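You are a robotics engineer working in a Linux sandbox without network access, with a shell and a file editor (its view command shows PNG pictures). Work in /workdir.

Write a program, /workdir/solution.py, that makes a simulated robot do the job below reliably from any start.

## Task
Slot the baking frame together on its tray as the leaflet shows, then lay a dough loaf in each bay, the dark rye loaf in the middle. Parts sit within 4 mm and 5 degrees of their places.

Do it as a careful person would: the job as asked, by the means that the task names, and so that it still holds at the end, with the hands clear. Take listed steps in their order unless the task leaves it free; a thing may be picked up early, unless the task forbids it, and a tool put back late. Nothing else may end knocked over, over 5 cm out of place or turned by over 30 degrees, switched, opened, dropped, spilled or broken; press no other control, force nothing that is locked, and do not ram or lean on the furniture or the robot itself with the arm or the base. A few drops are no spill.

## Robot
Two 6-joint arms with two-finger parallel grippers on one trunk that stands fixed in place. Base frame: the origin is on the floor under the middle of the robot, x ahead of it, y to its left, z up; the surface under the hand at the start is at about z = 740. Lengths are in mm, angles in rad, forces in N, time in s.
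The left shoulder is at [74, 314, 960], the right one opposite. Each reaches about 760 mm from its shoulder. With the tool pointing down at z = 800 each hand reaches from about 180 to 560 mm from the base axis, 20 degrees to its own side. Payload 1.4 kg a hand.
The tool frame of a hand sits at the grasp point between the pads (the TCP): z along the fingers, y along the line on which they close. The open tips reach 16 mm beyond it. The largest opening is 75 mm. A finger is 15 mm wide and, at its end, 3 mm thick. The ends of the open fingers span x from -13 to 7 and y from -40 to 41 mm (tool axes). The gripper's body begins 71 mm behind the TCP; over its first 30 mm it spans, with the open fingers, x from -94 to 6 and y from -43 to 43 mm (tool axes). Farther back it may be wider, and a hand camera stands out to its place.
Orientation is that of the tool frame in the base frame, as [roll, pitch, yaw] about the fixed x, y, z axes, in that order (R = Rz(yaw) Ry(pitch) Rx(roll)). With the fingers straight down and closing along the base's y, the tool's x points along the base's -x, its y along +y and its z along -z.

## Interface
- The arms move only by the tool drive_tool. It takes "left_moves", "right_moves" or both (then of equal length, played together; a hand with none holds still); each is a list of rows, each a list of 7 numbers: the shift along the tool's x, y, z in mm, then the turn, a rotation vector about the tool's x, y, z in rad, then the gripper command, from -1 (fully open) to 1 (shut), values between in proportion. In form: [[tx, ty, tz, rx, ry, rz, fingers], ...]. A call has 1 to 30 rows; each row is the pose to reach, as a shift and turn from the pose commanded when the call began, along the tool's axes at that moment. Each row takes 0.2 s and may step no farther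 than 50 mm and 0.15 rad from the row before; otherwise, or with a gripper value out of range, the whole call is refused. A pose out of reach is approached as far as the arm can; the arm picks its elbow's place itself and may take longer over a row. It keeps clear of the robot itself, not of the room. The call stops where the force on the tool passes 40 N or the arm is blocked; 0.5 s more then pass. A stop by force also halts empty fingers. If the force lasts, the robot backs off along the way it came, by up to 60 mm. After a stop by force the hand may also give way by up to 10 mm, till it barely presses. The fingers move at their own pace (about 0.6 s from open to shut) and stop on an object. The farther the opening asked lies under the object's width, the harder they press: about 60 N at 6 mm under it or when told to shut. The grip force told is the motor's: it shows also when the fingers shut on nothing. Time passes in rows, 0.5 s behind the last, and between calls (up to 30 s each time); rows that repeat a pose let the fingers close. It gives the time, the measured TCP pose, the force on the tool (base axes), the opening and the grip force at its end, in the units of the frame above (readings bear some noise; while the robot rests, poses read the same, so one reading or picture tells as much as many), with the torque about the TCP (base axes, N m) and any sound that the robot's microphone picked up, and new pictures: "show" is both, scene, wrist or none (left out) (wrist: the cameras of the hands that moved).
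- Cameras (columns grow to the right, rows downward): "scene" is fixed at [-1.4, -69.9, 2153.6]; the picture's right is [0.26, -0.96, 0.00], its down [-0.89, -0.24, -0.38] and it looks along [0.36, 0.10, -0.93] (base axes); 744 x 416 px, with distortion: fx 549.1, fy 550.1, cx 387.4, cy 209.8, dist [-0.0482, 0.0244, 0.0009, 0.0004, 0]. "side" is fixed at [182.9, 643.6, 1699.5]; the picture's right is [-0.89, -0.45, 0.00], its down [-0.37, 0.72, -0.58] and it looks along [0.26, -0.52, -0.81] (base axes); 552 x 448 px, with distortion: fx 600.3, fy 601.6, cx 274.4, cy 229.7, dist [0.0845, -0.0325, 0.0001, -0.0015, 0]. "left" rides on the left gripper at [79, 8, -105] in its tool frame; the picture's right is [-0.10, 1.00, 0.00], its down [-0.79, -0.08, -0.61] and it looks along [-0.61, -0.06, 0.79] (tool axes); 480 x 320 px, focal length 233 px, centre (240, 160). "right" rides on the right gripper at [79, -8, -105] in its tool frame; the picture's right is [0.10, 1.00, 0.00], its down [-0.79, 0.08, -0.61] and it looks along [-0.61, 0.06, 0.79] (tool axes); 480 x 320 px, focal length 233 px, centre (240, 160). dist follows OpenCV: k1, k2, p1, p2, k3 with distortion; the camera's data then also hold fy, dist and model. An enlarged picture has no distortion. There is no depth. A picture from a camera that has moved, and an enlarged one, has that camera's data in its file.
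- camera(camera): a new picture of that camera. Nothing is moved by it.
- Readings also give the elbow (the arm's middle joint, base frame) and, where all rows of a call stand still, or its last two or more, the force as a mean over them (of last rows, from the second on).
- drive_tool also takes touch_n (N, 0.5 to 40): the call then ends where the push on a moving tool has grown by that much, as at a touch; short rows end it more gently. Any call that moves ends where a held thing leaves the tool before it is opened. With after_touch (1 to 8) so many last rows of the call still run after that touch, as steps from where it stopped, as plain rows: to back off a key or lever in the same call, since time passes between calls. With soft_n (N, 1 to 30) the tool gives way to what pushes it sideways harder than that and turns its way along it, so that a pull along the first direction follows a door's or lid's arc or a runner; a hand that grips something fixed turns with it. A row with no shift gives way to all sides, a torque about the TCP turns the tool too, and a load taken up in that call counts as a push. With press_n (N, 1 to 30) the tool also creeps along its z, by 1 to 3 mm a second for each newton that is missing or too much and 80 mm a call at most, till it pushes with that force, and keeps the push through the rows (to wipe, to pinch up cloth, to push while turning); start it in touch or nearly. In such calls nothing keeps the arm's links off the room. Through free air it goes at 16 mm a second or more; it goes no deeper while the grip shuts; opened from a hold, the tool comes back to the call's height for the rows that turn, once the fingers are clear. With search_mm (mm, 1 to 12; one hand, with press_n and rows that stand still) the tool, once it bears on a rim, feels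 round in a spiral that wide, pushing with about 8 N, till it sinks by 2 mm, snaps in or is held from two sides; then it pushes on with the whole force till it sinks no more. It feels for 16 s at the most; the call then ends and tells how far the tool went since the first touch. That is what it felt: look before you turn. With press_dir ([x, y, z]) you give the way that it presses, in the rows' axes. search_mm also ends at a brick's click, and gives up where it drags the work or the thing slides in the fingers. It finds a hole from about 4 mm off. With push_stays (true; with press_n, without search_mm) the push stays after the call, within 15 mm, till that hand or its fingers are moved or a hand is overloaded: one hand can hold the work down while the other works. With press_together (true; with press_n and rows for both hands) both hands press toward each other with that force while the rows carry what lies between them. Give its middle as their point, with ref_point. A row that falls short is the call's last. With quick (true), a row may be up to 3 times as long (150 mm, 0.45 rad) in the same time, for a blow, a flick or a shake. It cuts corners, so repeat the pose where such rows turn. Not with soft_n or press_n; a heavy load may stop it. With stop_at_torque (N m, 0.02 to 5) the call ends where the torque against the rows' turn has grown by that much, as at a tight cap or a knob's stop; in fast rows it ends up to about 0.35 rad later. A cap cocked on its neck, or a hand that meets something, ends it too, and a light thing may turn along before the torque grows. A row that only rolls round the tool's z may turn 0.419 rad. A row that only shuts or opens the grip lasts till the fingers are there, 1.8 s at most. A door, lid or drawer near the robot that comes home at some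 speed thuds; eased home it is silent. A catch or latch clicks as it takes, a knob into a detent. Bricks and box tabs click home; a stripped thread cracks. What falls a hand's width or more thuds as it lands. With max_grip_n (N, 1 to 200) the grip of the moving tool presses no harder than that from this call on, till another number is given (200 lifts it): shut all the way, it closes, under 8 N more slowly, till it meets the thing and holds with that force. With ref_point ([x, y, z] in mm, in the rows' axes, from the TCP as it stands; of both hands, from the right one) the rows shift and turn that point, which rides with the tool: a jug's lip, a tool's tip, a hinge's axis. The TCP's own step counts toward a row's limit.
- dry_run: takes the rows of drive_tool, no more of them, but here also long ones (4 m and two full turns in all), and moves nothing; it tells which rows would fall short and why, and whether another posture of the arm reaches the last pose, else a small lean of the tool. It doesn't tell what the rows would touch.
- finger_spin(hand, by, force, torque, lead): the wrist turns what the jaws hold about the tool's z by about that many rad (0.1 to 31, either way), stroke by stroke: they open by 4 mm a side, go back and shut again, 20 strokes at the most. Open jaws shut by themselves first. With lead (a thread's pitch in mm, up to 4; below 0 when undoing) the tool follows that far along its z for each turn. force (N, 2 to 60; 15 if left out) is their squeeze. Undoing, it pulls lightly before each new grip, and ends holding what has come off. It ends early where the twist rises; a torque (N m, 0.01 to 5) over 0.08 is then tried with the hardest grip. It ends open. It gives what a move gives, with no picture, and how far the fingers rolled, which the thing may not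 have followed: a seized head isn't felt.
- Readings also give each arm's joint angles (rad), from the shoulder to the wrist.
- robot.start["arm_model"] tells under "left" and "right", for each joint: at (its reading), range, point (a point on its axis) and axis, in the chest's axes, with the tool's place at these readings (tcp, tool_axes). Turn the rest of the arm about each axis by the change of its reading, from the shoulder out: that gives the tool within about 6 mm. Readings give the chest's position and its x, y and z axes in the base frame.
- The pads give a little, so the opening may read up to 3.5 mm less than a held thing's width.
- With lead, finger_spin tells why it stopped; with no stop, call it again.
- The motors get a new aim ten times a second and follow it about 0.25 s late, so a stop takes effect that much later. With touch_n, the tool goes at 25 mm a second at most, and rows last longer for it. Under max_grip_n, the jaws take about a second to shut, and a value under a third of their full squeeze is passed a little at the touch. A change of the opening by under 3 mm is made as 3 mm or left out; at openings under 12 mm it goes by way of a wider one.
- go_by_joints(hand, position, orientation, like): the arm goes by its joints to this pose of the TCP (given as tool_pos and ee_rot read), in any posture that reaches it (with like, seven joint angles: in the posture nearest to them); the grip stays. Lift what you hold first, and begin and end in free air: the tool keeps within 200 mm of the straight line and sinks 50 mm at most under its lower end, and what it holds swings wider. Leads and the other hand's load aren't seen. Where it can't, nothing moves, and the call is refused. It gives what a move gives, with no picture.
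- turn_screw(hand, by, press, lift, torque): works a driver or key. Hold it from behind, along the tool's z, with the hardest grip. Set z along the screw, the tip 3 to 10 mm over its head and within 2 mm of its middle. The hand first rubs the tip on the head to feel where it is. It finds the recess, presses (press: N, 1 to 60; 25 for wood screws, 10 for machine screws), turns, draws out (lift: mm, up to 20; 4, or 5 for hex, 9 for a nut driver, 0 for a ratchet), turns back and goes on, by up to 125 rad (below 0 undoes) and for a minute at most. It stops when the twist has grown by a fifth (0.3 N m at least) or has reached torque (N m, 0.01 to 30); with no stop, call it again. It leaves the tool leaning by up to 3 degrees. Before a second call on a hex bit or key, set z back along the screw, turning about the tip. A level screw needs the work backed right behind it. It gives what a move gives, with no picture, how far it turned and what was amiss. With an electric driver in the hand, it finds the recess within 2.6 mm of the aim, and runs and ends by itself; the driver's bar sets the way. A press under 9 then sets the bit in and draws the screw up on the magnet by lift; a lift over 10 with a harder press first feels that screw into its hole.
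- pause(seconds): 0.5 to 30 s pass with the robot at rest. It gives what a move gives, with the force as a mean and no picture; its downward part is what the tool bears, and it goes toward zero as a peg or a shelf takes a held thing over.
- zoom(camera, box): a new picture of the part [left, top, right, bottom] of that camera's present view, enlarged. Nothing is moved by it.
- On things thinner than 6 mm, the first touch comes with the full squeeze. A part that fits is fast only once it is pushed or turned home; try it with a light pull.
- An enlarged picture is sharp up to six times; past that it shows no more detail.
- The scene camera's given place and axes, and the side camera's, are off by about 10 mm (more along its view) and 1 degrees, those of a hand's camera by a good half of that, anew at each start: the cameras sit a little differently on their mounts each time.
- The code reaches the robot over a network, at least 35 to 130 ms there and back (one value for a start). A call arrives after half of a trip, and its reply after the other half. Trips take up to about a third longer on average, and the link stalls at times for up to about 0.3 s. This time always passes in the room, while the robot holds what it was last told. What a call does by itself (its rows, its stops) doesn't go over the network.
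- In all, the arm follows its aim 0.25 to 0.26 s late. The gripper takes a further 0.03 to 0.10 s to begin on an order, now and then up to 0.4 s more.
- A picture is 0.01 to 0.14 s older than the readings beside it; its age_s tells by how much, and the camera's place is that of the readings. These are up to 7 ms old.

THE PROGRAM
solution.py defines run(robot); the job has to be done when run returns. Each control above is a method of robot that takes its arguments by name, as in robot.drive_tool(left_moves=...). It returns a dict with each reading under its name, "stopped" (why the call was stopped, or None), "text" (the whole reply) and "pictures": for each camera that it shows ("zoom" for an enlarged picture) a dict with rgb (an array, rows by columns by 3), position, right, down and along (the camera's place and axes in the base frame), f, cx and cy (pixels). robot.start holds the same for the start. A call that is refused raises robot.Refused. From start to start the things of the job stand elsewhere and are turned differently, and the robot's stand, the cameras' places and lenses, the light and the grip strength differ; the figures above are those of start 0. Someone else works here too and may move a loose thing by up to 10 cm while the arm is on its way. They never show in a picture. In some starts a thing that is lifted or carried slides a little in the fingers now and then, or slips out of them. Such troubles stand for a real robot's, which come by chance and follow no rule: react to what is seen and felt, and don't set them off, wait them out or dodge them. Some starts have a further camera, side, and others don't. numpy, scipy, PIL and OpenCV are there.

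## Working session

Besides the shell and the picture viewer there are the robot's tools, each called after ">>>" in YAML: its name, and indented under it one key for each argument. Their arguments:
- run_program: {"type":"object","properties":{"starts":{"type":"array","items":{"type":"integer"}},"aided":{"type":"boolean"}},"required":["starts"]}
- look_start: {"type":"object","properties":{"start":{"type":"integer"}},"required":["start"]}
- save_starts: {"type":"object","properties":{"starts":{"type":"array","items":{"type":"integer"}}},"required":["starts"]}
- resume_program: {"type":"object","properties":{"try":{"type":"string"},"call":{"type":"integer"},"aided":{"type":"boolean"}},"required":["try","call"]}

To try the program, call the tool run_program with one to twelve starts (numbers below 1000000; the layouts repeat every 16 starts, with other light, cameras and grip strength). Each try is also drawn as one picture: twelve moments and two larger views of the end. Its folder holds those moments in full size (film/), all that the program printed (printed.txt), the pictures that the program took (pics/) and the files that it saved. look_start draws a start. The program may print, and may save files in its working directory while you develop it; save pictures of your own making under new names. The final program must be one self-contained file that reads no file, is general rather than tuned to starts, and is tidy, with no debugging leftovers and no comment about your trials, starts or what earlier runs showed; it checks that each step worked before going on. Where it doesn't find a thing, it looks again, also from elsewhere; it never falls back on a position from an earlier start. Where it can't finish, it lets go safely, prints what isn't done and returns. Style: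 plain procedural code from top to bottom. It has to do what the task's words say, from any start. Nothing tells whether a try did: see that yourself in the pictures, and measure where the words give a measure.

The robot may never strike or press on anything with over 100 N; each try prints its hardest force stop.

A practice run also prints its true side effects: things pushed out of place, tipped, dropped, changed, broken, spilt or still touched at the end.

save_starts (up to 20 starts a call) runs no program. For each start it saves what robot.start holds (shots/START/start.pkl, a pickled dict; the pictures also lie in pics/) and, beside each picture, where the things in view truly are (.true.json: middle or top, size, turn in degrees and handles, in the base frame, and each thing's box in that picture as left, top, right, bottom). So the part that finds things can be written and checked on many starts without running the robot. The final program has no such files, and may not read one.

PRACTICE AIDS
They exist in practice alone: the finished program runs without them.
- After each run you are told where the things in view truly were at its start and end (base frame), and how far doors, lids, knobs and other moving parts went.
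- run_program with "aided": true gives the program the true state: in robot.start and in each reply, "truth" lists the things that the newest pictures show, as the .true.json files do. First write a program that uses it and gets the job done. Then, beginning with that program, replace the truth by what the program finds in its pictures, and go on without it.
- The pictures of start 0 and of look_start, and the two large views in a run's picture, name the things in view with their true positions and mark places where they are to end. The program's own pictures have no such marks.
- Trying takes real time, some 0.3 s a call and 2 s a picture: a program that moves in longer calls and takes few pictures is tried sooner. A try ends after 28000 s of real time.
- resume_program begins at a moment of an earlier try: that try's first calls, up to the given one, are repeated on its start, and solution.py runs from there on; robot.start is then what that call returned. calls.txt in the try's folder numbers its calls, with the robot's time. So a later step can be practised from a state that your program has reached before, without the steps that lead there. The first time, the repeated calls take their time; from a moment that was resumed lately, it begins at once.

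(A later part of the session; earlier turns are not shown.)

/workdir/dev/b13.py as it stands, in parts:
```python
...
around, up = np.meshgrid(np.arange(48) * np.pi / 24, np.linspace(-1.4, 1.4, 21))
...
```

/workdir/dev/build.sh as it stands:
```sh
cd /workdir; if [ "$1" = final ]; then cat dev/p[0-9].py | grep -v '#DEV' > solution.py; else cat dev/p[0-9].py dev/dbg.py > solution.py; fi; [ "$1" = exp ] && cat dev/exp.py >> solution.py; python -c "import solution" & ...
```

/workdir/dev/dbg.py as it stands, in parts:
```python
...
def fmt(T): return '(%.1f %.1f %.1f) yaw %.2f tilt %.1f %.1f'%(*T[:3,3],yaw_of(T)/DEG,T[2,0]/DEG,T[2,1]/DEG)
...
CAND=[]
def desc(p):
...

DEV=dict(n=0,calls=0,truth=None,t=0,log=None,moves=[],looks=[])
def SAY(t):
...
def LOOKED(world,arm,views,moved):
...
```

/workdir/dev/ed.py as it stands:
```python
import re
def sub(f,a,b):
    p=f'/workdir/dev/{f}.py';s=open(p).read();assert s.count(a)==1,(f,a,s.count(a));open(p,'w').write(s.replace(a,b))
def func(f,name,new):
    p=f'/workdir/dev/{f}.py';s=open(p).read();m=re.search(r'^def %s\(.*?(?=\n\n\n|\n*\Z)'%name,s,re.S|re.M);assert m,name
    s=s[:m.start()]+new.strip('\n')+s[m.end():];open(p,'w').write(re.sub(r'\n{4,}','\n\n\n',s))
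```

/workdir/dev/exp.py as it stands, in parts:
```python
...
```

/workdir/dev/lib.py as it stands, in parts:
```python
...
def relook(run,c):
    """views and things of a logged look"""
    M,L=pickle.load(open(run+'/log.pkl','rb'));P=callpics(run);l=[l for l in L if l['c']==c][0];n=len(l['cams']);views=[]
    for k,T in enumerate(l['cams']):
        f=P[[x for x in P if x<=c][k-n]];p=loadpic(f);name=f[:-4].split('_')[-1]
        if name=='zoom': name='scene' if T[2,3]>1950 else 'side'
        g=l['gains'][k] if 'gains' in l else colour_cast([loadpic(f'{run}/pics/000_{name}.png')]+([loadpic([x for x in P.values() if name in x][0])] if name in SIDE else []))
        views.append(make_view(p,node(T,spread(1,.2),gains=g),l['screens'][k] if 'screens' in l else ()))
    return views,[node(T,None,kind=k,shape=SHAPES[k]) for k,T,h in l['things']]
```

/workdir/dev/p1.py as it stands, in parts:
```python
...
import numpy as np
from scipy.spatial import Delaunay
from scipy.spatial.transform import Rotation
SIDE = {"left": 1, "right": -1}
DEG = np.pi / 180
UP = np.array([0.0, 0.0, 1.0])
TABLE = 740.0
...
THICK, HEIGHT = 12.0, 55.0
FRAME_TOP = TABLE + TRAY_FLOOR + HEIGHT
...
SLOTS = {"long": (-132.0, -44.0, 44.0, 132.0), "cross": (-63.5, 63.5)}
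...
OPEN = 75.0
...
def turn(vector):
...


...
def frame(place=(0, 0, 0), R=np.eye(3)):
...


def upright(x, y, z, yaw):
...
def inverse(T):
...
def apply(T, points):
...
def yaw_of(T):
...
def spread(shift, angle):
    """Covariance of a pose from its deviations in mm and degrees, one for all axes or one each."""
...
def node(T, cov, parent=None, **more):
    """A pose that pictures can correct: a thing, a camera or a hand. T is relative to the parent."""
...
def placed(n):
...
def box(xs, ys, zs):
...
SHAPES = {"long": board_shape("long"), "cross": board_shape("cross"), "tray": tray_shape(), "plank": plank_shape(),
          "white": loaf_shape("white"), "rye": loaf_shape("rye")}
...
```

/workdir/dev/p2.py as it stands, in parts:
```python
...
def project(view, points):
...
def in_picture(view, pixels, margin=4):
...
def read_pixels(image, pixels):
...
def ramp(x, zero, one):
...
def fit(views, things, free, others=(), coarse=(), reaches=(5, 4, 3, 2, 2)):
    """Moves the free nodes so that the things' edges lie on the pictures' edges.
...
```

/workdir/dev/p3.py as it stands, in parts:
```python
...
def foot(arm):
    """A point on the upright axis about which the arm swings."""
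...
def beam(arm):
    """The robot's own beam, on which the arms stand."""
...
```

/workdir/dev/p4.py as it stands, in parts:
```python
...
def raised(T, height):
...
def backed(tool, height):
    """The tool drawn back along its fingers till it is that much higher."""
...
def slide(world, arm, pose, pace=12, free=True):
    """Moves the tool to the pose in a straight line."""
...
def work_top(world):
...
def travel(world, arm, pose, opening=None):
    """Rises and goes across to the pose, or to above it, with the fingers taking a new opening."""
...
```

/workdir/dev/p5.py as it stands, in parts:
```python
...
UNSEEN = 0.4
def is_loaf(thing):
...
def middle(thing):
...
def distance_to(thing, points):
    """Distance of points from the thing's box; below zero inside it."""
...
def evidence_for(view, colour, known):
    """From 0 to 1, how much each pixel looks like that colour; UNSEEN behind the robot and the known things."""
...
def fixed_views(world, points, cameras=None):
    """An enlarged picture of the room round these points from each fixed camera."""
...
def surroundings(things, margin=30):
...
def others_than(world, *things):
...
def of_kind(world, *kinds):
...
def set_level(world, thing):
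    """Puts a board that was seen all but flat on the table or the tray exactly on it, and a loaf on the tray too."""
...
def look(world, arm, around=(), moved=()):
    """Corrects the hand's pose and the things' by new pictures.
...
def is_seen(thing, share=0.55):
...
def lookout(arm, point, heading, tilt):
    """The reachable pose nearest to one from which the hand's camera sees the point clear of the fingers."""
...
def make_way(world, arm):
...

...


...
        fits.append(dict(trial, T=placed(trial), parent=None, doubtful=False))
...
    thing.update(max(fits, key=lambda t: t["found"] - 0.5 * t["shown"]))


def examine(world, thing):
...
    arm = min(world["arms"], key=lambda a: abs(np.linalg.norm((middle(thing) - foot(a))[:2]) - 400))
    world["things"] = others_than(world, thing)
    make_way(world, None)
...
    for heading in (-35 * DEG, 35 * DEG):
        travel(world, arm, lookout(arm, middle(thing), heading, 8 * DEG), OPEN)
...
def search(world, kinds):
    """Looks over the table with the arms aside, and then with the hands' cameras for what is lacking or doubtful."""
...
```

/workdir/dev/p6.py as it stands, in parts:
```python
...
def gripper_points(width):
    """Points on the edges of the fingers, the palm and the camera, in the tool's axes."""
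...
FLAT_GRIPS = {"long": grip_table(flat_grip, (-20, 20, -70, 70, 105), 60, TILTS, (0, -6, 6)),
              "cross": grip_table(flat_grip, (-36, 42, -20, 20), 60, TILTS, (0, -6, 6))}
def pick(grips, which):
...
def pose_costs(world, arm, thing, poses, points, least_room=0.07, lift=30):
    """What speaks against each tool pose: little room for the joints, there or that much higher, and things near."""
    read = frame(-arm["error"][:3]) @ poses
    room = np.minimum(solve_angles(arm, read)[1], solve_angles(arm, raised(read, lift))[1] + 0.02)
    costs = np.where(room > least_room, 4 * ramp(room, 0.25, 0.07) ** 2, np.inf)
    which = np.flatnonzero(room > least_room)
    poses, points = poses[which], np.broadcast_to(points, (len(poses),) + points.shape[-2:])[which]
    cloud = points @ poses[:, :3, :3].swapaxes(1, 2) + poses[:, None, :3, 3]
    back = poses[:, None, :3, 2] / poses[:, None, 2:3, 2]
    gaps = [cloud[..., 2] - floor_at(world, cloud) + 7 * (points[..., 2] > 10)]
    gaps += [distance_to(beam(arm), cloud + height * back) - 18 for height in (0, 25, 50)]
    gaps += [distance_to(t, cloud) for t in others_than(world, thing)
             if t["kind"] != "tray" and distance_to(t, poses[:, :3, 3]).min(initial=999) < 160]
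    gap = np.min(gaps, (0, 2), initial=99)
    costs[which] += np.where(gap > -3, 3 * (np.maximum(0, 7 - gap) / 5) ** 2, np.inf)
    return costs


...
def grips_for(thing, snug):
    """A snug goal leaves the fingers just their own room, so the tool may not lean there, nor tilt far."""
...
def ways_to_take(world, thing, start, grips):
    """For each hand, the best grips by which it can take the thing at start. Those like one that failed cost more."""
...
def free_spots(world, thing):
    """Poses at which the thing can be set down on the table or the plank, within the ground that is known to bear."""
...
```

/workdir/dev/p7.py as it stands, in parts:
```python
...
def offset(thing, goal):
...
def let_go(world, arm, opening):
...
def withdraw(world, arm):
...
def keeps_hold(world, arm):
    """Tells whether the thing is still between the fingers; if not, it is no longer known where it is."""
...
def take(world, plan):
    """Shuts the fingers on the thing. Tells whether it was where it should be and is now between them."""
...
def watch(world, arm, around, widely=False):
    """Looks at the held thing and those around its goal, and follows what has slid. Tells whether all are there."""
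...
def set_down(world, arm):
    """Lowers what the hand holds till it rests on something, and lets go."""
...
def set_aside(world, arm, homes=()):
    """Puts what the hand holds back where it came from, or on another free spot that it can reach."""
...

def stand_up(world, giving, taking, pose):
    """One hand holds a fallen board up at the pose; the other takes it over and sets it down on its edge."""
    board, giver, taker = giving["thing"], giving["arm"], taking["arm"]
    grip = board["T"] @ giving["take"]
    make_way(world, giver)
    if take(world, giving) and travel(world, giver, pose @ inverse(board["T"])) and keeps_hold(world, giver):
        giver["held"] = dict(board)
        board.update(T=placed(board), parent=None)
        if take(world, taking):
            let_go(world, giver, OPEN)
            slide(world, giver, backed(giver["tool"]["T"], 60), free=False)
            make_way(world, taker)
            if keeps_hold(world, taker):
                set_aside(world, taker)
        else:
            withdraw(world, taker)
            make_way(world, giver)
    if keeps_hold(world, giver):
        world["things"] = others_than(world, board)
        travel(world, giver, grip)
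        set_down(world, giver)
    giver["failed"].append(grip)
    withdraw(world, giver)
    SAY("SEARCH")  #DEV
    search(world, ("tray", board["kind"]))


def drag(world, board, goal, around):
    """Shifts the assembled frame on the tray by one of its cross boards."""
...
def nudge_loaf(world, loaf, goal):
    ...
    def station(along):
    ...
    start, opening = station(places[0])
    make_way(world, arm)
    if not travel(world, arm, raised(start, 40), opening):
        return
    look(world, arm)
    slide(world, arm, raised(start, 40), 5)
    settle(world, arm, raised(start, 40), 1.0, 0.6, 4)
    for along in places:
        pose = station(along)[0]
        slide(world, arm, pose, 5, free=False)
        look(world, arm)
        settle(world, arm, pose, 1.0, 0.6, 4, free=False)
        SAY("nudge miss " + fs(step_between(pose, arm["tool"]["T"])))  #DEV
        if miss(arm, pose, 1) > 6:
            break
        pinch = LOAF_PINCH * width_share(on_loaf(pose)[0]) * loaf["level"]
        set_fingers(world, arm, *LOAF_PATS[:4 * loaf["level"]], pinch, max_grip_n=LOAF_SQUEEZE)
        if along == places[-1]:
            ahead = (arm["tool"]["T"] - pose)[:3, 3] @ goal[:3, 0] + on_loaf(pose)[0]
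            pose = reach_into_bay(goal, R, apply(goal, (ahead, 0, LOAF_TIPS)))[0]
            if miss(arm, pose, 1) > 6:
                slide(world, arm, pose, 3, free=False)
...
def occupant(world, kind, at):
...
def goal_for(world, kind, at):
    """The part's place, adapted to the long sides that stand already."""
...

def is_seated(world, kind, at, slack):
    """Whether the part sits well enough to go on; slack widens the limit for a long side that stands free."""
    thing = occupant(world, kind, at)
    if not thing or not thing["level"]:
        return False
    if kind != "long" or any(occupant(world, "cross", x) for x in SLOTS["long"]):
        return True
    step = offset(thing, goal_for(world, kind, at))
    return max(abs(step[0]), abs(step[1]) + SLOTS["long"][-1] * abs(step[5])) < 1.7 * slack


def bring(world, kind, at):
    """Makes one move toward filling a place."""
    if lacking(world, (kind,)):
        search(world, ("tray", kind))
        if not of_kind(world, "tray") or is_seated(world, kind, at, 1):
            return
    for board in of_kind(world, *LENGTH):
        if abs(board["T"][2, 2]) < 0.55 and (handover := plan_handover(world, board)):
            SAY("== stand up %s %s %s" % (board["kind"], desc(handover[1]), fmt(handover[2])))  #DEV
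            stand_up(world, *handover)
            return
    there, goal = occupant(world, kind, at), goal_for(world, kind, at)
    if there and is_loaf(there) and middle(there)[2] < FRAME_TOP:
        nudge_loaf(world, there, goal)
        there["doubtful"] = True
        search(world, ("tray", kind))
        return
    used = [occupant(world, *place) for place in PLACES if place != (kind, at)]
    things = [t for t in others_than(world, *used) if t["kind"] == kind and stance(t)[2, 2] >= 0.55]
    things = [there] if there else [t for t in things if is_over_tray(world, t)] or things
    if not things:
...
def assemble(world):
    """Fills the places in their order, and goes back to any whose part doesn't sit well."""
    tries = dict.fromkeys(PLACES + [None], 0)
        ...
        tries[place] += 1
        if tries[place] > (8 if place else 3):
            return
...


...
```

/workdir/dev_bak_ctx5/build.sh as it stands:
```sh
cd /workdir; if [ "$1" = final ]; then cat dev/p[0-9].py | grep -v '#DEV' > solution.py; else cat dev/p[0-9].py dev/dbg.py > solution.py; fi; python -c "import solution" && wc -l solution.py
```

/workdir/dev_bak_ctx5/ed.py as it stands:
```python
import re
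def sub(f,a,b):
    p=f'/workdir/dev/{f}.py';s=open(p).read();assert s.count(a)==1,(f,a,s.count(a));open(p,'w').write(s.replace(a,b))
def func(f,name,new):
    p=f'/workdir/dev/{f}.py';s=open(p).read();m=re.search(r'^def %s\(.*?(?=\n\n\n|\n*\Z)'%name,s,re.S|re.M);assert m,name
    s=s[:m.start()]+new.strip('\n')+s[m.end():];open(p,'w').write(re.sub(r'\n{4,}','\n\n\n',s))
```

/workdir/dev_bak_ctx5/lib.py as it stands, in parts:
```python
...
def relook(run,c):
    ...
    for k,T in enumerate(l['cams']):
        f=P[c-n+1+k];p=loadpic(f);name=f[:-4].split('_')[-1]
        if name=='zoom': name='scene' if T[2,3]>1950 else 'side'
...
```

```bash
cd /workdir
python - <<'E'
exec(open('/workdir/dev/ed.py').read())
sub('lib',"f=P[c-n+1+k];","f=P[[x for x in P if x<=c][k-n]];")
func('p5','examine','''
def likely_poses(views, thing, known, seed):
    """The pose of a thing's middle, near the line along which it was seen, at which all views show its colour."""
    rng = np.random.default_rng(seed)
    size, ray = thing["shape"]["size"], thing["eye"] - middle(thing)
    body = box(*(np.linspace(-1, 1, n) for n in (7, 2, 3))) * size * (0.33 if is_loaf(thing) else 0.46)
    maps = [evidence_for(view, thing["shape"]["colour"], known) for view in views]
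    heights = rng.uniform(TABLE, FRAME_TOP + 40, 100) - middle(thing)[2]
    best = np.c_[middle(thing) + np.outer(heights / ray[2], ray), np.tile((yaw_of(thing["T"]), 0, 0), (100, 1))]
    for width in (1, 0.5, 0.35, 0.25, 0.15, 0.08):
        scatter = width * np.array([16, 16, 12, 0.5, 0.35, 0 if is_loaf(thing) else 1.2])
        trials = best[rng.integers(len(best), size=3000)] + scatter * rng.normal(size=(3000, 6))
        points = body @ Rotation.from_euler("ZYX", trials[:, 3:]).as_matrix().swapaxes(1, 2) + trials[:, None, :3]
        score = -np.mean(points[..., 2] < TABLE - 3, 1) * len(views)
        for view, evidence in zip(views, maps):
            pixels = project(view, points)[0]
            score += np.where(in_picture(view, pixels), read_pixels(evidence, pixels), UNSEEN).mean(1)
        best = trials[np.argsort(-score)[:40]]
    pose = frame(best[0, :3], Rotation.from_euler("ZYX", best[0, 3:]).as_matrix())
    return [pose] if is_loaf(thing) else [pose, pose @ frame(R=turn((np.pi, 0, 0)))]


def locate(views, thing, known):
    """Finds how a thing lies that may have fallen any way up."""
    half, fits = frame(UP * thing["shape"]["size"][2] / 2), []
    for T in [thing["T"] @ half] + [T for seed in range(5) for T in likely_poses(views, thing, known, seed)]:
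        pivot = node(T, spread(6, (3, 10, 8) if is_loaf(thing) else (14, 5, 4)))
        trial = dict(thing, T=inverse(half), parent=pivot)
        fit(views, [trial], [pivot], known, coarse=[pivot])
        fits.append(dict(trial, T=placed(trial), parent=None, doubtful=False))
        CAND.append(fits[-1])  #DEV
    thing.update(max(fits, key=lambda t: t["found"] - 0.5 * t["shown"]))


def examine(world, thing):
    """Looks from several sides at a thing that may have fallen. Forgets it if it isn't there."""
    arm = min(world["arms"], key=lambda a: abs(np.linalg.norm((middle(thing) - foot(a))[:2]) - 400))
    world["things"] = others_than(world, thing)
    make_way(world, None)
    views = fixed_views(world, surroundings([thing], 70))
    for heading in (-35 * DEG, 35 * DEG):
        travel(world, arm, lookout(arm, middle(thing), heading, 8 * DEG), OPEN)
        views.append(dict(look(world, arm)[-1], camera=node(placed(arm["camera"]), None)))
    locate(views, thing, world["things"])
    fit(views, [thing], [thing], world["things"], reaches=(2,)); LOOKED(world, None, views, [thing])  #DEV
    SAY("examined %s %d/%d %s" % (thing["kind"], thing["found"], thing["shown"], fmt(thing["T"])))  #DEV
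    if is_seen(thing):
        world["things"].append(thing)
        set_level(world, thing)
''')
E
cat > dev/c5.py <<'E'
exec(open('/workdir/dev/lib.py').read())
import re
for run in sys.argv[2:]:
    log=open(run+'/log.txt').read().split('\n');last={}
    for l in log:
        m=re.match(r'c(\d+) found (\w+) \S+ \S+ \((\S+) (\S+) (\S+)\) yaw (\S+) tilt (\S+) (\S+)',l)
        if m: last[m[2]]=[float(x) for x in m.groups()[2:]]
        m=re.match(r'c(\d+) examined (\w+) (.*)',l)
        if m and m[2] in last:
            x,y,z,yaw,a,b=last.pop(m[2]);views,known=relook(run,int(m[1]))
            T=upright(x,y,z,yaw*DEG)@frame(R=turn((0,-a*DEG,0))@turn((np.arcsin(np.clip(b*DEG,-1,1)),0,0)))
            for e in range(2 if len(views)==4 else 1):
                vs=views if sys.argv[1]=='a' else [views[0]]+views[-2:]
                if e and len(vs)==3: continue
                t=node(T,spread(1,1),kind=m[2],shape=SHAPES[m[2]],eye=views[e]['camera']['T'][:3,3]);CAND.clear();t0=time.time()
                locate(vs,t,known)
                print(m[1],m[2],e,m[3].split()[0],'->','%d/%d'%(t['found'],t['shown']),fmt(t['T']),[int(100*c['found']/max(1,c['shown'])) for c in CAND],'%.0fs'%(time.time()-t0))
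E
python dev/c5.py a runs/021_start59 runs/021_start10
```

```text
54 long 0 722/744 -> 110/112 (397.1 -67.6 761.0) yaw 86.39 tilt 0.5 54.3 [98, 43, 69, 58, 64, 59, 61, 50, 57, 41, 55] 1s
98 long 0 708/734 -> 109/113 (395.6 -64.7 763.0) yaw 86.45 tilt 0.2 54.0 [96, 58, 66, 56, 20, 64, 58, 62, 65, 55, 73] 1s
105 rye 0 116/138 -> 19/23 (157.0 -433.7 758.2) yaw 6.17 tilt -40.0 0.2 [80, 78, 76, 75, 79, 82] 1s
182 long 0 601/611 -> 169/171 (455.5 40.5 740.4) yaw 89.61 tilt 0.2 -0.7 [99, 99, 74, 74, 99, 99, 74, 99, 74, 99, 73] 1s
339 cross 0 54/157 -> 60/99 (279.9 -36.2 836.6) yaw 123.07 tilt 41.6 -34.7 [11, 56, 32, 46, 53, 53, 31, 40, 50, 45, 60] 1s
351 cross 0 65/251 -> 49/85 (292.3 -44.0 823.6) yaw 120.09 tilt 41.0 -36.0 [17, 25, 27, 41, 57, 17, 31, 35, 42, 37, 37] 1s
466 cross 0 579/587 -> 71/104 (294.9 -49.5 816.7) yaw -30.83 tilt -40.2 39.4 [37, 49, 58, 48, 68, 54, 57, 52, 44, 37, 44] 1s
543 cross 0 423/591 -> 71/105 (292.5 -51.4 817.6) yaw -29.48 tilt -40.9 38.6 [35, 48, 49, 59, 67, 49, 60, 48, 49, 39, 45] 1s
602 cross 0 570/582 -> 77/111 (278.2 -63.5 824.5) yaw 131.38 tilt 41.2 -39.8 [30, 68, 49, 66, 59, 69, 57, 49, 44, 55, 52] 1s
633 cross 0 562/583 -> 86/113 (290.5 -48.0 826.3) yaw -33.13 tilt -41.6 39.0 [40, 49, 51, 60, 74, 61, 76, 47, 71, 61, 72] 1s
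57 long 0 572/625 -> 122/124 (434.6 -17.5 751.3) yaw 89.66 tilt 0.9 55.4 [98, 59, 36, 18, 54, 67, 54, 58, 70, 63, 56] 1s
276 cross 0 421/464 -> 111/114 (381.6 -62.7 805.1) yaw 14.23 tilt -0.1 -57.3 [96, 51, 55, 52, 59, 52, 57, 59, 58, 60, 56] 1s
325 cross 0 427/456 -> 112/113 (387.4 -67.2 805.4) yaw 13.52 tilt -0.0 -57.3 [98, 58, 56, 59, 59, 60, 55, 59, 59, 60, 59] 1s
526 white 0 123/127 -> 23/23 (365.9 64.5 746.2) yaw -0.86 tilt -0.4 -0.1 [98, 81, 63, 69, 69, 65] 1s
553 rye 0 105/106 -> 16/20 (369.1 -24.9 747.2) yaw -0.78 tilt -0.4 0.1 [78, 55, 58, 60, 62, 45] 1s
```

```bash
cd /workdir; sed -i "s/l=\[l for l in L if l\['c'\]==c\]\[0\]/l=[l for l in L if l['c']==c][-1]/" dev/lib.py; python dev/c5.py a runs/021_start59 runs/021_start10
```

```text
54 long 0 722/744 -> 721/744 (396.8 -68.5 763.3) yaw 86.35 tilt -0.0 54.1 [96, 59, 97, 96, 59, 38, 96, 58, 96, 28, 44] 5s
54 long 1 722/744 -> 719/744 (396.8 -68.5 763.3) yaw 86.35 tilt -0.0 54.1 [96, 32, 96, 59, 96, 35, 46, 58, 96, 35, 96] 5s
98 long 0 708/734 -> 711/734 (395.5 -65.8 766.0) yaw 86.32 tilt -0.2 53.3 [96, 55, 96, 56, 96, 56, 96, 55, 96, 56, 96] 4s
98 long 1 708/734 -> 712/734 (395.5 -65.8 766.1) yaw 86.32 tilt -0.2 53.2 [96, 56, 97, 56, 96, 55, 96, 18, 22, 96, 55] 5s
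105 rye 0 116/138 -> 115/139 (153.8 -435.4 741.5) yaw 1.59 tilt 5.8 5.7 [81, 44, 50, 82, 81, 45] 3s
105 rye 1 116/138 -> 114/139 (153.7 -435.6 741.6) yaw 1.51 tilt 5.5 5.1 [81, 45, 45, 47, 82, 45] 3s
182 long 0 601/611 -> 599/611 (455.3 40.5 740.2) yaw 89.48 tilt -0.1 -0.3 [98, 98, 84, 98, 84, 98, 84, 98, 84, 98, 84] 4s
182 long 1 601/611 -> 599/611 (455.3 40.5 740.2) yaw 89.48 tilt -0.1 -0.3 [98, 98, 84, 84, 98, 98, 84, 98, 84, 98, 84] 4s
339 cross 0 54/157 -> 485/508 (259.5 -37.1 789.0) yaw 167.01 tilt 28.7 6.0 [23, 95, 69, 95, 69, 95, 69, 95, 69, 69, 95] 4s
339 cross 1 54/157 -> 485/508 (259.5 -37.1 789.0) yaw 167.01 tilt 28.7 6.0 [23, 95, 69, 95, 69, 95, 69, 95, 69, 95, 69] 4s
351 cross 0 65/251 -> 478/505 (259.5 -37.1 789.0) yaw 167.02 tilt 28.7 6.0 [26, 94, 71, 94, 71, 71, 94, 94, 71, 94, 71] 4s
351 cross 1 65/251 -> 478/505 (259.5 -37.1 789.0) yaw 167.02 tilt 28.7 6.0 [26, 94, 71, 94, 71, 94, 71, 94, 71, 71, 94] 4s
466 cross 0 579/587 -> 581/587 (265.6 -61.2 793.9) yaw 28.29 tilt -21.4 51.8 [42, 73, 98, 98, 73, 73, 98, 73, 98, 73, 98] 4s
466 cross 1 579/587 -> 582/587 (265.6 -61.2 793.8) yaw 28.29 tilt -21.4 51.8 [42, 72, 98, 73, 98, 73, 98, 73, 99, 73, 99] 4s
543 cross 0 423/591 -> 602/611 (264.1 -61.4 794.5) yaw 29.34 tilt -21.5 51.6 [98, 71, 98, 71, 98, 71, 98, 71, 98, 98, 71] 4s
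543 cross 1 423/591 -> 602/611 (264.1 -61.4 794.5) yaw 29.34 tilt -21.5 51.6 [98, 71, 98, 98, 71, 71, 98, 71, 98, 71, 98] 5s
602 cross 0 570/582 -> 572/581 (269.1 -62.3 792.8) yaw 30.22 tilt -20.3 52.1 [46, 70, 98, 70, 98, 70, 98, 70, 98, 70, 97] 5s
602 cross 1 570/582 -> 572/581 (269.1 -62.3 792.8) yaw 30.22 tilt -20.3 52.1 [46, 70, 98, 70, 98, 70, 98, 70, 98, 70, 98] 4s
633 cross 0 562/583 -> 562/583 (271.8 -64.1 791.7) yaw 35.16 tilt -18.8 52.3 [96, 69, 96, 69, 96, 69, 96, 69, 96, 69, 96] 4s
633 cross 1 562/583 -> 562/583 (271.8 -64.1 791.7) yaw 35.16 tilt -18.8 52.3 [96, 69, 96, 69, 96, 69, 96, 69, 96, 69, 96] 5s
57 long 0 572/625 -> 555/622 (434.1 -18.1 752.7) yaw 89.55 tilt 0.7 55.3 [89, 27, 40, 26, 41, 37, 55, 36, 53, 24, 52] 4s
57 long 1 572/625 -> 554/620 (434.2 -18.1 752.6) yaw 89.55 tilt 0.8 55.3 [89, 89, 38, 35, 30, 31, 36, 36, 57, 28, 43] 5s
276 cross 0 421/464 -> 420/464 (381.3 -63.0 805.3) yaw 14.19 tilt -0.2 -57.3 [90, 41, 55, 33, 49, 45, 54, 45, 51, 46, 33] 4s
276 cross 1 421/464 -> 420/464 (381.3 -63.0 805.3) yaw 14.19 tilt -0.2 -57.3 [90, 43, 50, 40, 52, 40, 33, 45, 52, 63, 32] 4s
325 cross 0 427/456 -> 426/456 (387.4 -67.5 805.8) yaw 13.46 tilt -0.4 -57.3 [93, 52, 34, 32, 93, 51, 34, 46, 57, 66, 43] 4s
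325 cross 1 427/456 -> 425/456 (387.4 -67.5 806.0) yaw 13.47 tilt -0.3 -57.3 [93, 49, 62, 52, 57, 52, 71, 48, 86, 47, 65] 4s
526 white 0 123/127 -> 120/126 (367.9 64.2 744.9) yaw 0.44 tilt 0.9 0.1 [94, 22, 23, 22, 19, 23] 3s
526 white 1 123/127 -> 121/127 (367.9 64.1 745.0) yaw 0.54 tilt 0.7 -0.1 [94, 94, 94, 94, 38, 41] 3s
553 rye 0 105/106 -> 100/106 (372.2 -25.9 745.6) yaw -1.58 tilt -4.7 0.2 [93, 88, 55, 62, 88, 60] 2s
553 rye 1 105/106 -> 102/107 (372.1 -25.9 746.0) yaw -1.57 tilt -5.0 -0.0 [93, 85, 54, 93, 95, 61] 3s
```

```bash
cd /workdir; python - <<'E'
exec(open('/workdir/dev/ed.py').read())
sub('p5','def likely_poses(','def likely_pose(')
sub('p5','''    pose = frame(best[0, :3], Rotation.from_euler("ZYX", best[0, 3:]).as_matrix())
    return [pose] if is_loaf(thing) else [pose, pose @ frame(R=turn((np.pi, 0, 0)))]
''','''    return frame(best[0, :3], Rotation.from_euler("ZYX", best[0, 3:]).as_matrix())
''')
sub('p5','''    for T in [thing["T"] @ half] + [T for seed in range(5) for T in likely_poses(views, thing, known, seed)]:
        pivot = node(T, spread(6, (3, 10, 8) if is_loaf(thing) else (14, 5, 4)))
''','''    poses = [thing["T"] @ half] + [likely_pose(views, thing, known, seed) for seed in range(8)]
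    for T, roll in itertools.product(poses, (0,) if is_loaf(thing) else (0, np.pi)):
        pivot = node(T @ frame(R=turn((roll, 0, 0))), spread(6, (3, 10, 8) if is_loaf(thing) else (14, 5, 4)))
''')
sub('p6','''    gaps += [distance_to(beam(arm), cloud + height * back) - 18 for height in (0, 25, 50)]
''','''    gaps += [distance_to(beam(arm), cloud + height * back) - 18 for height in (0, 25, 50)]
    gaps += [np.linalg.norm((cloud + 30 * back - foot(arm))[..., :2], axis=-1) - 75]
''')
func('p6','plan_handover','''
def takeover_costs(world, taker, board, poses, givers, least_room):
    """What speaks against each plain grip on a board in the air: by the giver's pose on it, by its pose, by grip."""
    grips = grips_for(board, True)
    clouds = grips["points"] @ grips["take"][:, :3, :3].swapaxes(1, 2) + grips["take"][:, None, :3, 3]
    gaps = np.array([KDTree(apply(T, gripper_points(HEIGHT + 10))).query(clouds)[0].min(1) for T in givers])
    costs = [pose_costs(world, taker, board, T @ grips["take"], grips["points"], least_room, 70) for T in poses]
    return np.where(gaps > 25, 8 * ramp(gaps, 50, 25), np.inf)[:, None] + costs + grips["cost"]


def plan_handover(world, board):
    """How one hand can take a fallen board and hold it up aslant, so that the other can take it by its upper edge."""
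    face = -np.sign(board["T"][2, 1])
    lying = frame(UP * HEIGHT / 2, turn((face * np.pi / 2, 0, 0)))
    flat = FLAT_GRIPS[board["kind"]]
    flat = dict(flat, take=lying @ flat["take"], held=lying @ flat["held"])
    aslant = np.array([upright(x, y, work_top(world) + 60, yaw) @ frame(R=turn((-face * np.pi / 4, 0, 0)))
                       for x, y, yaw in box((340, 400, 460), (0, -90, 90), np.arange(16) * np.pi / 8)])
    best = dict(cost=np.inf)
    for giver, grips in ways_to_take(world, board, board["T"], flat):
        taker, grips = next(arm for arm in world["arms"] if arm is not giver), pick(grips, slice(20))
        poses = aslant[aslant[:, 1, 2] * SIDE[taker["hand"]] > 0.4]
        costs = np.sort(takeover_costs(world, taker, board, poses, grips["held"], 0.15))[..., :3].mean(2)
        for row, held, points, cost in zip(costs, grips["held"], grips["points"], grips["cost"]):
            row += cost + pose_costs(world, giver, board, poses @ held, points, 0.12, 70)
        if costs.min() < best["cost"]:
            how, where = np.unravel_index(costs.argmin(), costs.shape)
            best = dict(pick(grips, how), arm=giver, taker=taker, thing=board, pose=poses[where], cost=costs.min())
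    return best
''')
sub('p1','from scipy.spatial import Delaunay','from scipy.spatial import Delaunay, KDTree')
func('p7','stand_up','''
def stand_up(world, plan):
    """One hand holds a fallen board up; the other takes it over and sets it down on its edge."""
    board, giver, taker = plan["thing"], plan["arm"], plan["taker"]
    grip = board["T"] @ plan["take"]
    make_way(world, giver)
    if take(world, plan) and travel(world, giver, plan["pose"] @ inverse(board["T"])) and watch(world, giver, [], True):
        costs = takeover_costs(world, taker, board, [placed(board)], [inverse(board["T"])], 0.1).ravel()
        giver["held"] = dict(board)
        board.update(T=placed(board), parent=None)
        SAY("takeover %.1f" % costs.min())  #DEV
        if costs.min() < np.inf and take(world, dict(pick(grips_for(board, True), costs.argmin()), arm=taker, thing=board)):
            let_go(world, giver, OPEN)
            slide(world, giver, backed(giver["tool"]["T"], 60), free=False)
            make_way(world, taker)
            if keeps_hold(world, taker):
                set_aside(world, taker)
        else:
            withdraw(world, taker)
            make_way(world, giver)
            world["things"] = others_than(world, board)
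    if keeps_hold(world, giver):
        world["things"] = others_than(world, board)
        spots = [spot[:3, 3] for spot in free_spots(world, board)] or [grip[:3, 3]]
        travel(world, giver, frame(min(spots, key=lambda p: np.linalg.norm(p - grip[:3, 3])), grip[:3, :3]))
        set_down(world, giver)
    giver["failed"].append(grip)
    withdraw(world, giver)
    SAY("SEARCH")  #DEV
    search(world, ("tray", board["kind"]))
''')
sub('p7','''        if abs(board["T"][2, 2]) < 0.55 and (handover := plan_handover(world, board)):
            SAY("== stand up %s %s %s" % (board["kind"], desc(handover[1]), fmt(handover[2])))  #DEV
            stand_up(world, *handover)
            return
    there, goal = occupant(world, kind, at), goal_for(world, kind, at)
''','''        if abs(board["T"][2, 2]) < 0.55 and (handover := plan_handover(world, board))["cost"] < np.inf:
            SAY("== stand up %s %s %.1f %s" % (board["kind"], handover["arm"]["hand"], handover["cost"], fmt(handover["pose"])))  #DEV
            stand_up(world, handover)
            return
    there, goal = occupant(world, kind, at), goal_for(world, kind, at)
    if there and kind == "long" and crossings_made(world):
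        drag(world, there, goal, of_kind(world, "tray"))
        return
''')
func('p7','is_seated','''
def crossings_made(world):
    return sum(occupant(world, "cross", x) is not None for x in SLOTS["long"])


def is_seated(world, kind, at, slack):
    """Whether the part sits well enough to go on; slack widens the limit for a long side that can still swing."""
    thing = occupant(world, kind, at)
    if not thing or not thing["level"]:
        return False
    if kind != "long" or crossings_made(world) > 1:
        return True
    step = offset(thing, goal_for(world, kind, at))
    return max(abs(step[0]), abs(step[1]) + SLOTS["long"][-1] * abs(step[5])) < slack * (4.5 if crossings_made(world) else 1.7)
''')
sub('p7','''        pose = station(along)[0]
        slide(world, arm, pose, 5, free=False)
''','''        pose = station(along)[0]
        if along != places[0]:
            slide(world, arm, raised(arm["tool"]["T"], 9), 5, free=False)
            slide(world, arm, raised(pose, 9), 5, free=False)
        slide(world, arm, pose, 5, free=False)
''')
sub('p7','if tries[place] > (8 if place else 3):','if tries[place] > 8:')
E
sed -i 's/crossings_made/crosses_in/g' dev/p7.py
cat dev/c4.py; cat dev/a12.py; sh dev/build.sh
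```

```text
exec(open('dev/a12.py').read().split("if __name__")[0])
rng=np.random.default_rng(1)
for i in range(16):
    W=world_of(5);k=('cross','long')[i%4==0];b=of_kind(W,k)[0];W['things']=[b]+of_kind(W,'tray')
    x,y,yaw,r=rng.uniform(280,620),rng.uniform(-200,400),rng.uniform(-3,3),rng.choice([90,-90,65,-65])
    b['T']=upright(x,y,746+(9 if abs(r)<80 else 0)+4,yaw)@frame(R=turn((r*DEG,0,0)))@frame(-UP*27.5)
    t0=time.time();h=plan_handover(W,b)
    print(k[0],int(x),int(y),int(yaw/DEG),r,h and (h[0]['arm']['hand'],round(h[0]['cost']),h[0]['take'][0,3].round(),(b['T']@h[0]['take'])[2,2].round(1),desc(h[1]),h[1]['take'][0,3].round(),fmt(h[2])[:32],[(h[2]@p['held'])[2,2].round(1) for p in h[:2]]),'%.0fs'%(time.time()-t0))
exec(open('dev/lib.py').read())
def world_of(s,dx=0):
    st=pickle.load(open(f'shots/{s}/start.pkl','rb'));W=dict(arms=[make_arm(st,h) for h in HANDS],things=[tnode(t) for t in truth_of(s) if KIND[t['name']] in PARTS],planks=[tnode(t) for t in truth_of(s) if KIND[t['name']]=='plank'])
    W['planks'][0]['T']=W['planks'][0]['T']@upright(0,0,0,np.pi/2)
    W['ground']=Delaunay(surroundings(of_kind(W,'tray','long','cross')+W['planks'],20)[:,:2])
    for a in W['arms']: a['error'][0]=dx
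    return W
if __name__=='__main__':
  for s in map(int,sys.argv[2:] or range(16)):
    W=world_of(s,float(sys.argv[1]));done=[];o='';t0=time.time()
    for k,at in PLACES:
        g=raised(place_on_tray(W,k,at),12*(k in LOAVES))
        C=[t for t in of_kind(W,k) if not any(t is d for d in done)]
        for _ in range(4):
            p=min((plan_move(W,t,t['T'],g,k in LOAVES) for t in C),key=lambda p:p['cost'])
            if p['cost']>18:
                d=plan_detour(W,C,g,k in LOAVES)
                if d['cost']+8<p['cost']:
                    o+=' [%s>%d,%d,%d]'%(desc(d),*d['spot'][:3,3]);d['thing']['T']=d['spot'];continue
            break
        o+=' '+(desc(p) if p['cost']>7 else p['arm']['hand'][0])
        t=p.get('thing',C[0]);t['T']=place_on_tray(W,k,at);done.append(t)
        if len(done) in(2,6): o+=' |'
    print(s,o,'%.0fs'%(time.time()-t0),flush=True)
2098 solution.py
```

```bash
cd /workdir; python - <<'E'
exec(open('/workdir/dev/ed.py').read())
sub('p7','''        spots = [spot[:3, 3] for spot in free_spots(world, board)] or [grip[:3, 3]]
        travel(world, giver, frame(min(spots, key=lambda p: np.linalg.norm(p - grip[:3, 3])), grip[:3, :3]))
''','''        travel(world, giver, grip)
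''')
s=open('dev/c4.py').read().split("    print(")[0]+'''    print(k[0],int(x),int(y),int(yaw/DEG),r,h['cost']<1e9 and (h['arm']['hand'],round(h['cost']),fmt(h['pose'])[:32]),'%.0fs'%(time.time()-t0))
'''
open('dev/c4.py','w').write(s)
E
(python dev/c4.py > /tmp/c4.txt &) ; timeout 560 python dev/a12.py 0; cat /tmp/c4.txt
```

```text
0  l L9(u20 t16 l30) | l l l l | [R11(u12 t39 l-6)>360,250,740] l r [R9(u12 t39 l12)>540,-290,752] r 9s
1  r r | r l l l | r r r 1s
2  r R11(u20 t16 l-36) | l l l l | r r [R11(u12 t45 l12)>540,-320,752] r 4s
3  r r | r r l l | r r r 1s
4  l l | L9(u5 t-16) l l l | r r r 1s
5  r R9(u20 t24 l-24) | l l l l | r r r 1s
6  r R8(u20 t16 l-30) | r l l l | r r [R6(u2 t-8 l-18)>510,-410,752] r 2s
7  r l | R7(u20 t32 l18) l l l | r r r 1s
8  l l | l l l l | [R9(u12 t45)>300,280,740] l l r 8s
9  R17(u20 t45 l-36) L15(u20 t32 l36) | l l l l | [R18(u10 t32)>425,26,799] l [L13(u2 t-8 l-30)>450,310,740] l [R5(u12 t39)>540,-290,752] r 11s
10  r l | l l l l | r r r 1s
11  r r | r l l l | r [R14(u-9 t-32 l6)>300,-380,752] r r 6s
12  R8(u-20 t-24 l18) R11(u20 t24 l-36) | R8(u40 t39 l12) l l l | r r [R13(u4 t-0 l30)>540,-380,752] r 3s
13  r r | r l l l | r r [R5(u2 t-8 l-12)>360,-440,752] r 7s
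14  l L11(u20 t32 l30) | l l l l | [R14(u4 t-0)>383,-67,799] l r r 5s
15  r R9(u20 t16 l-30) | r l l l | r r [R6(u12 t39)>540,-380,752] r 4s
l 454 370 -122 -65 ('left', 1, '(340.0 90.0 859.0) yaw 157.50 ti') 0s
c 386 53 112 -65 ('left', 6, '(340.0 0.0 859.0) yaw 157.50 til') 0s
c 419 129 -162 -65 ('left', 3, '(340.0 0.0 859.0) yaw 157.50 til') 0s
c 462 -2 99 -65 ('left', 9, '(340.0 0.0 859.0) yaw 135.00 til') 0s
l 383 72 -125 -90 ('left', 1, '(340.0 90.0 859.0) yaw 157.50 ti') 0s
c 349 -42 86 -90 ('right', 2, '(340.0 0.0 859.0) yaw 22.50 tilt') 0s
c 375 91 165 65 ('right', 5, '(340.0 0.0 859.0) yaw -157.50 ti') 0s
c 526 124 -76 -65 ('left', 6, '(340.0 0.0 859.0) yaw -157.50 ti') 0s
l 334 381 5 -90 ('left', 2, '(340.0 0.0 859.0) yaw -157.50 ti') 0s
c 491 266 38 90 ('left', 2, '(340.0 0.0 859.0) yaw -22.50 til') 0s
c 591 -176 9 -65 ('right', 6, '(340.0 0.0 859.0) yaw 0.00 tilt ') 0s
c 301 184 121 -90 ('left', 2, '(340.0 0.0 859.0) yaw 157.50 til') 0s
l 481 -43 116 65 ('right', 3, '(340.0 -90.0 859.0) yaw -157.50 ') 0s
c 453 251 -121 65 ('left', 4, '(340.0 0.0 859.0) yaw -22.50 til') 0s
c 558 209 98 -65 False 0s
c 552 -85 -143 90 ('right', 5, '(340.0 0.0 859.0) yaw 180.00 til') 0s
```

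```bash
cd /workdir; sh dev/build.sh; ls runs/021_start10 | grep -v '^l[0-9]'
```

```text
2097 solution.py
calls.txt
film
film.png
log.pkl
log.txt
pics
printed.txt
solution.py
```

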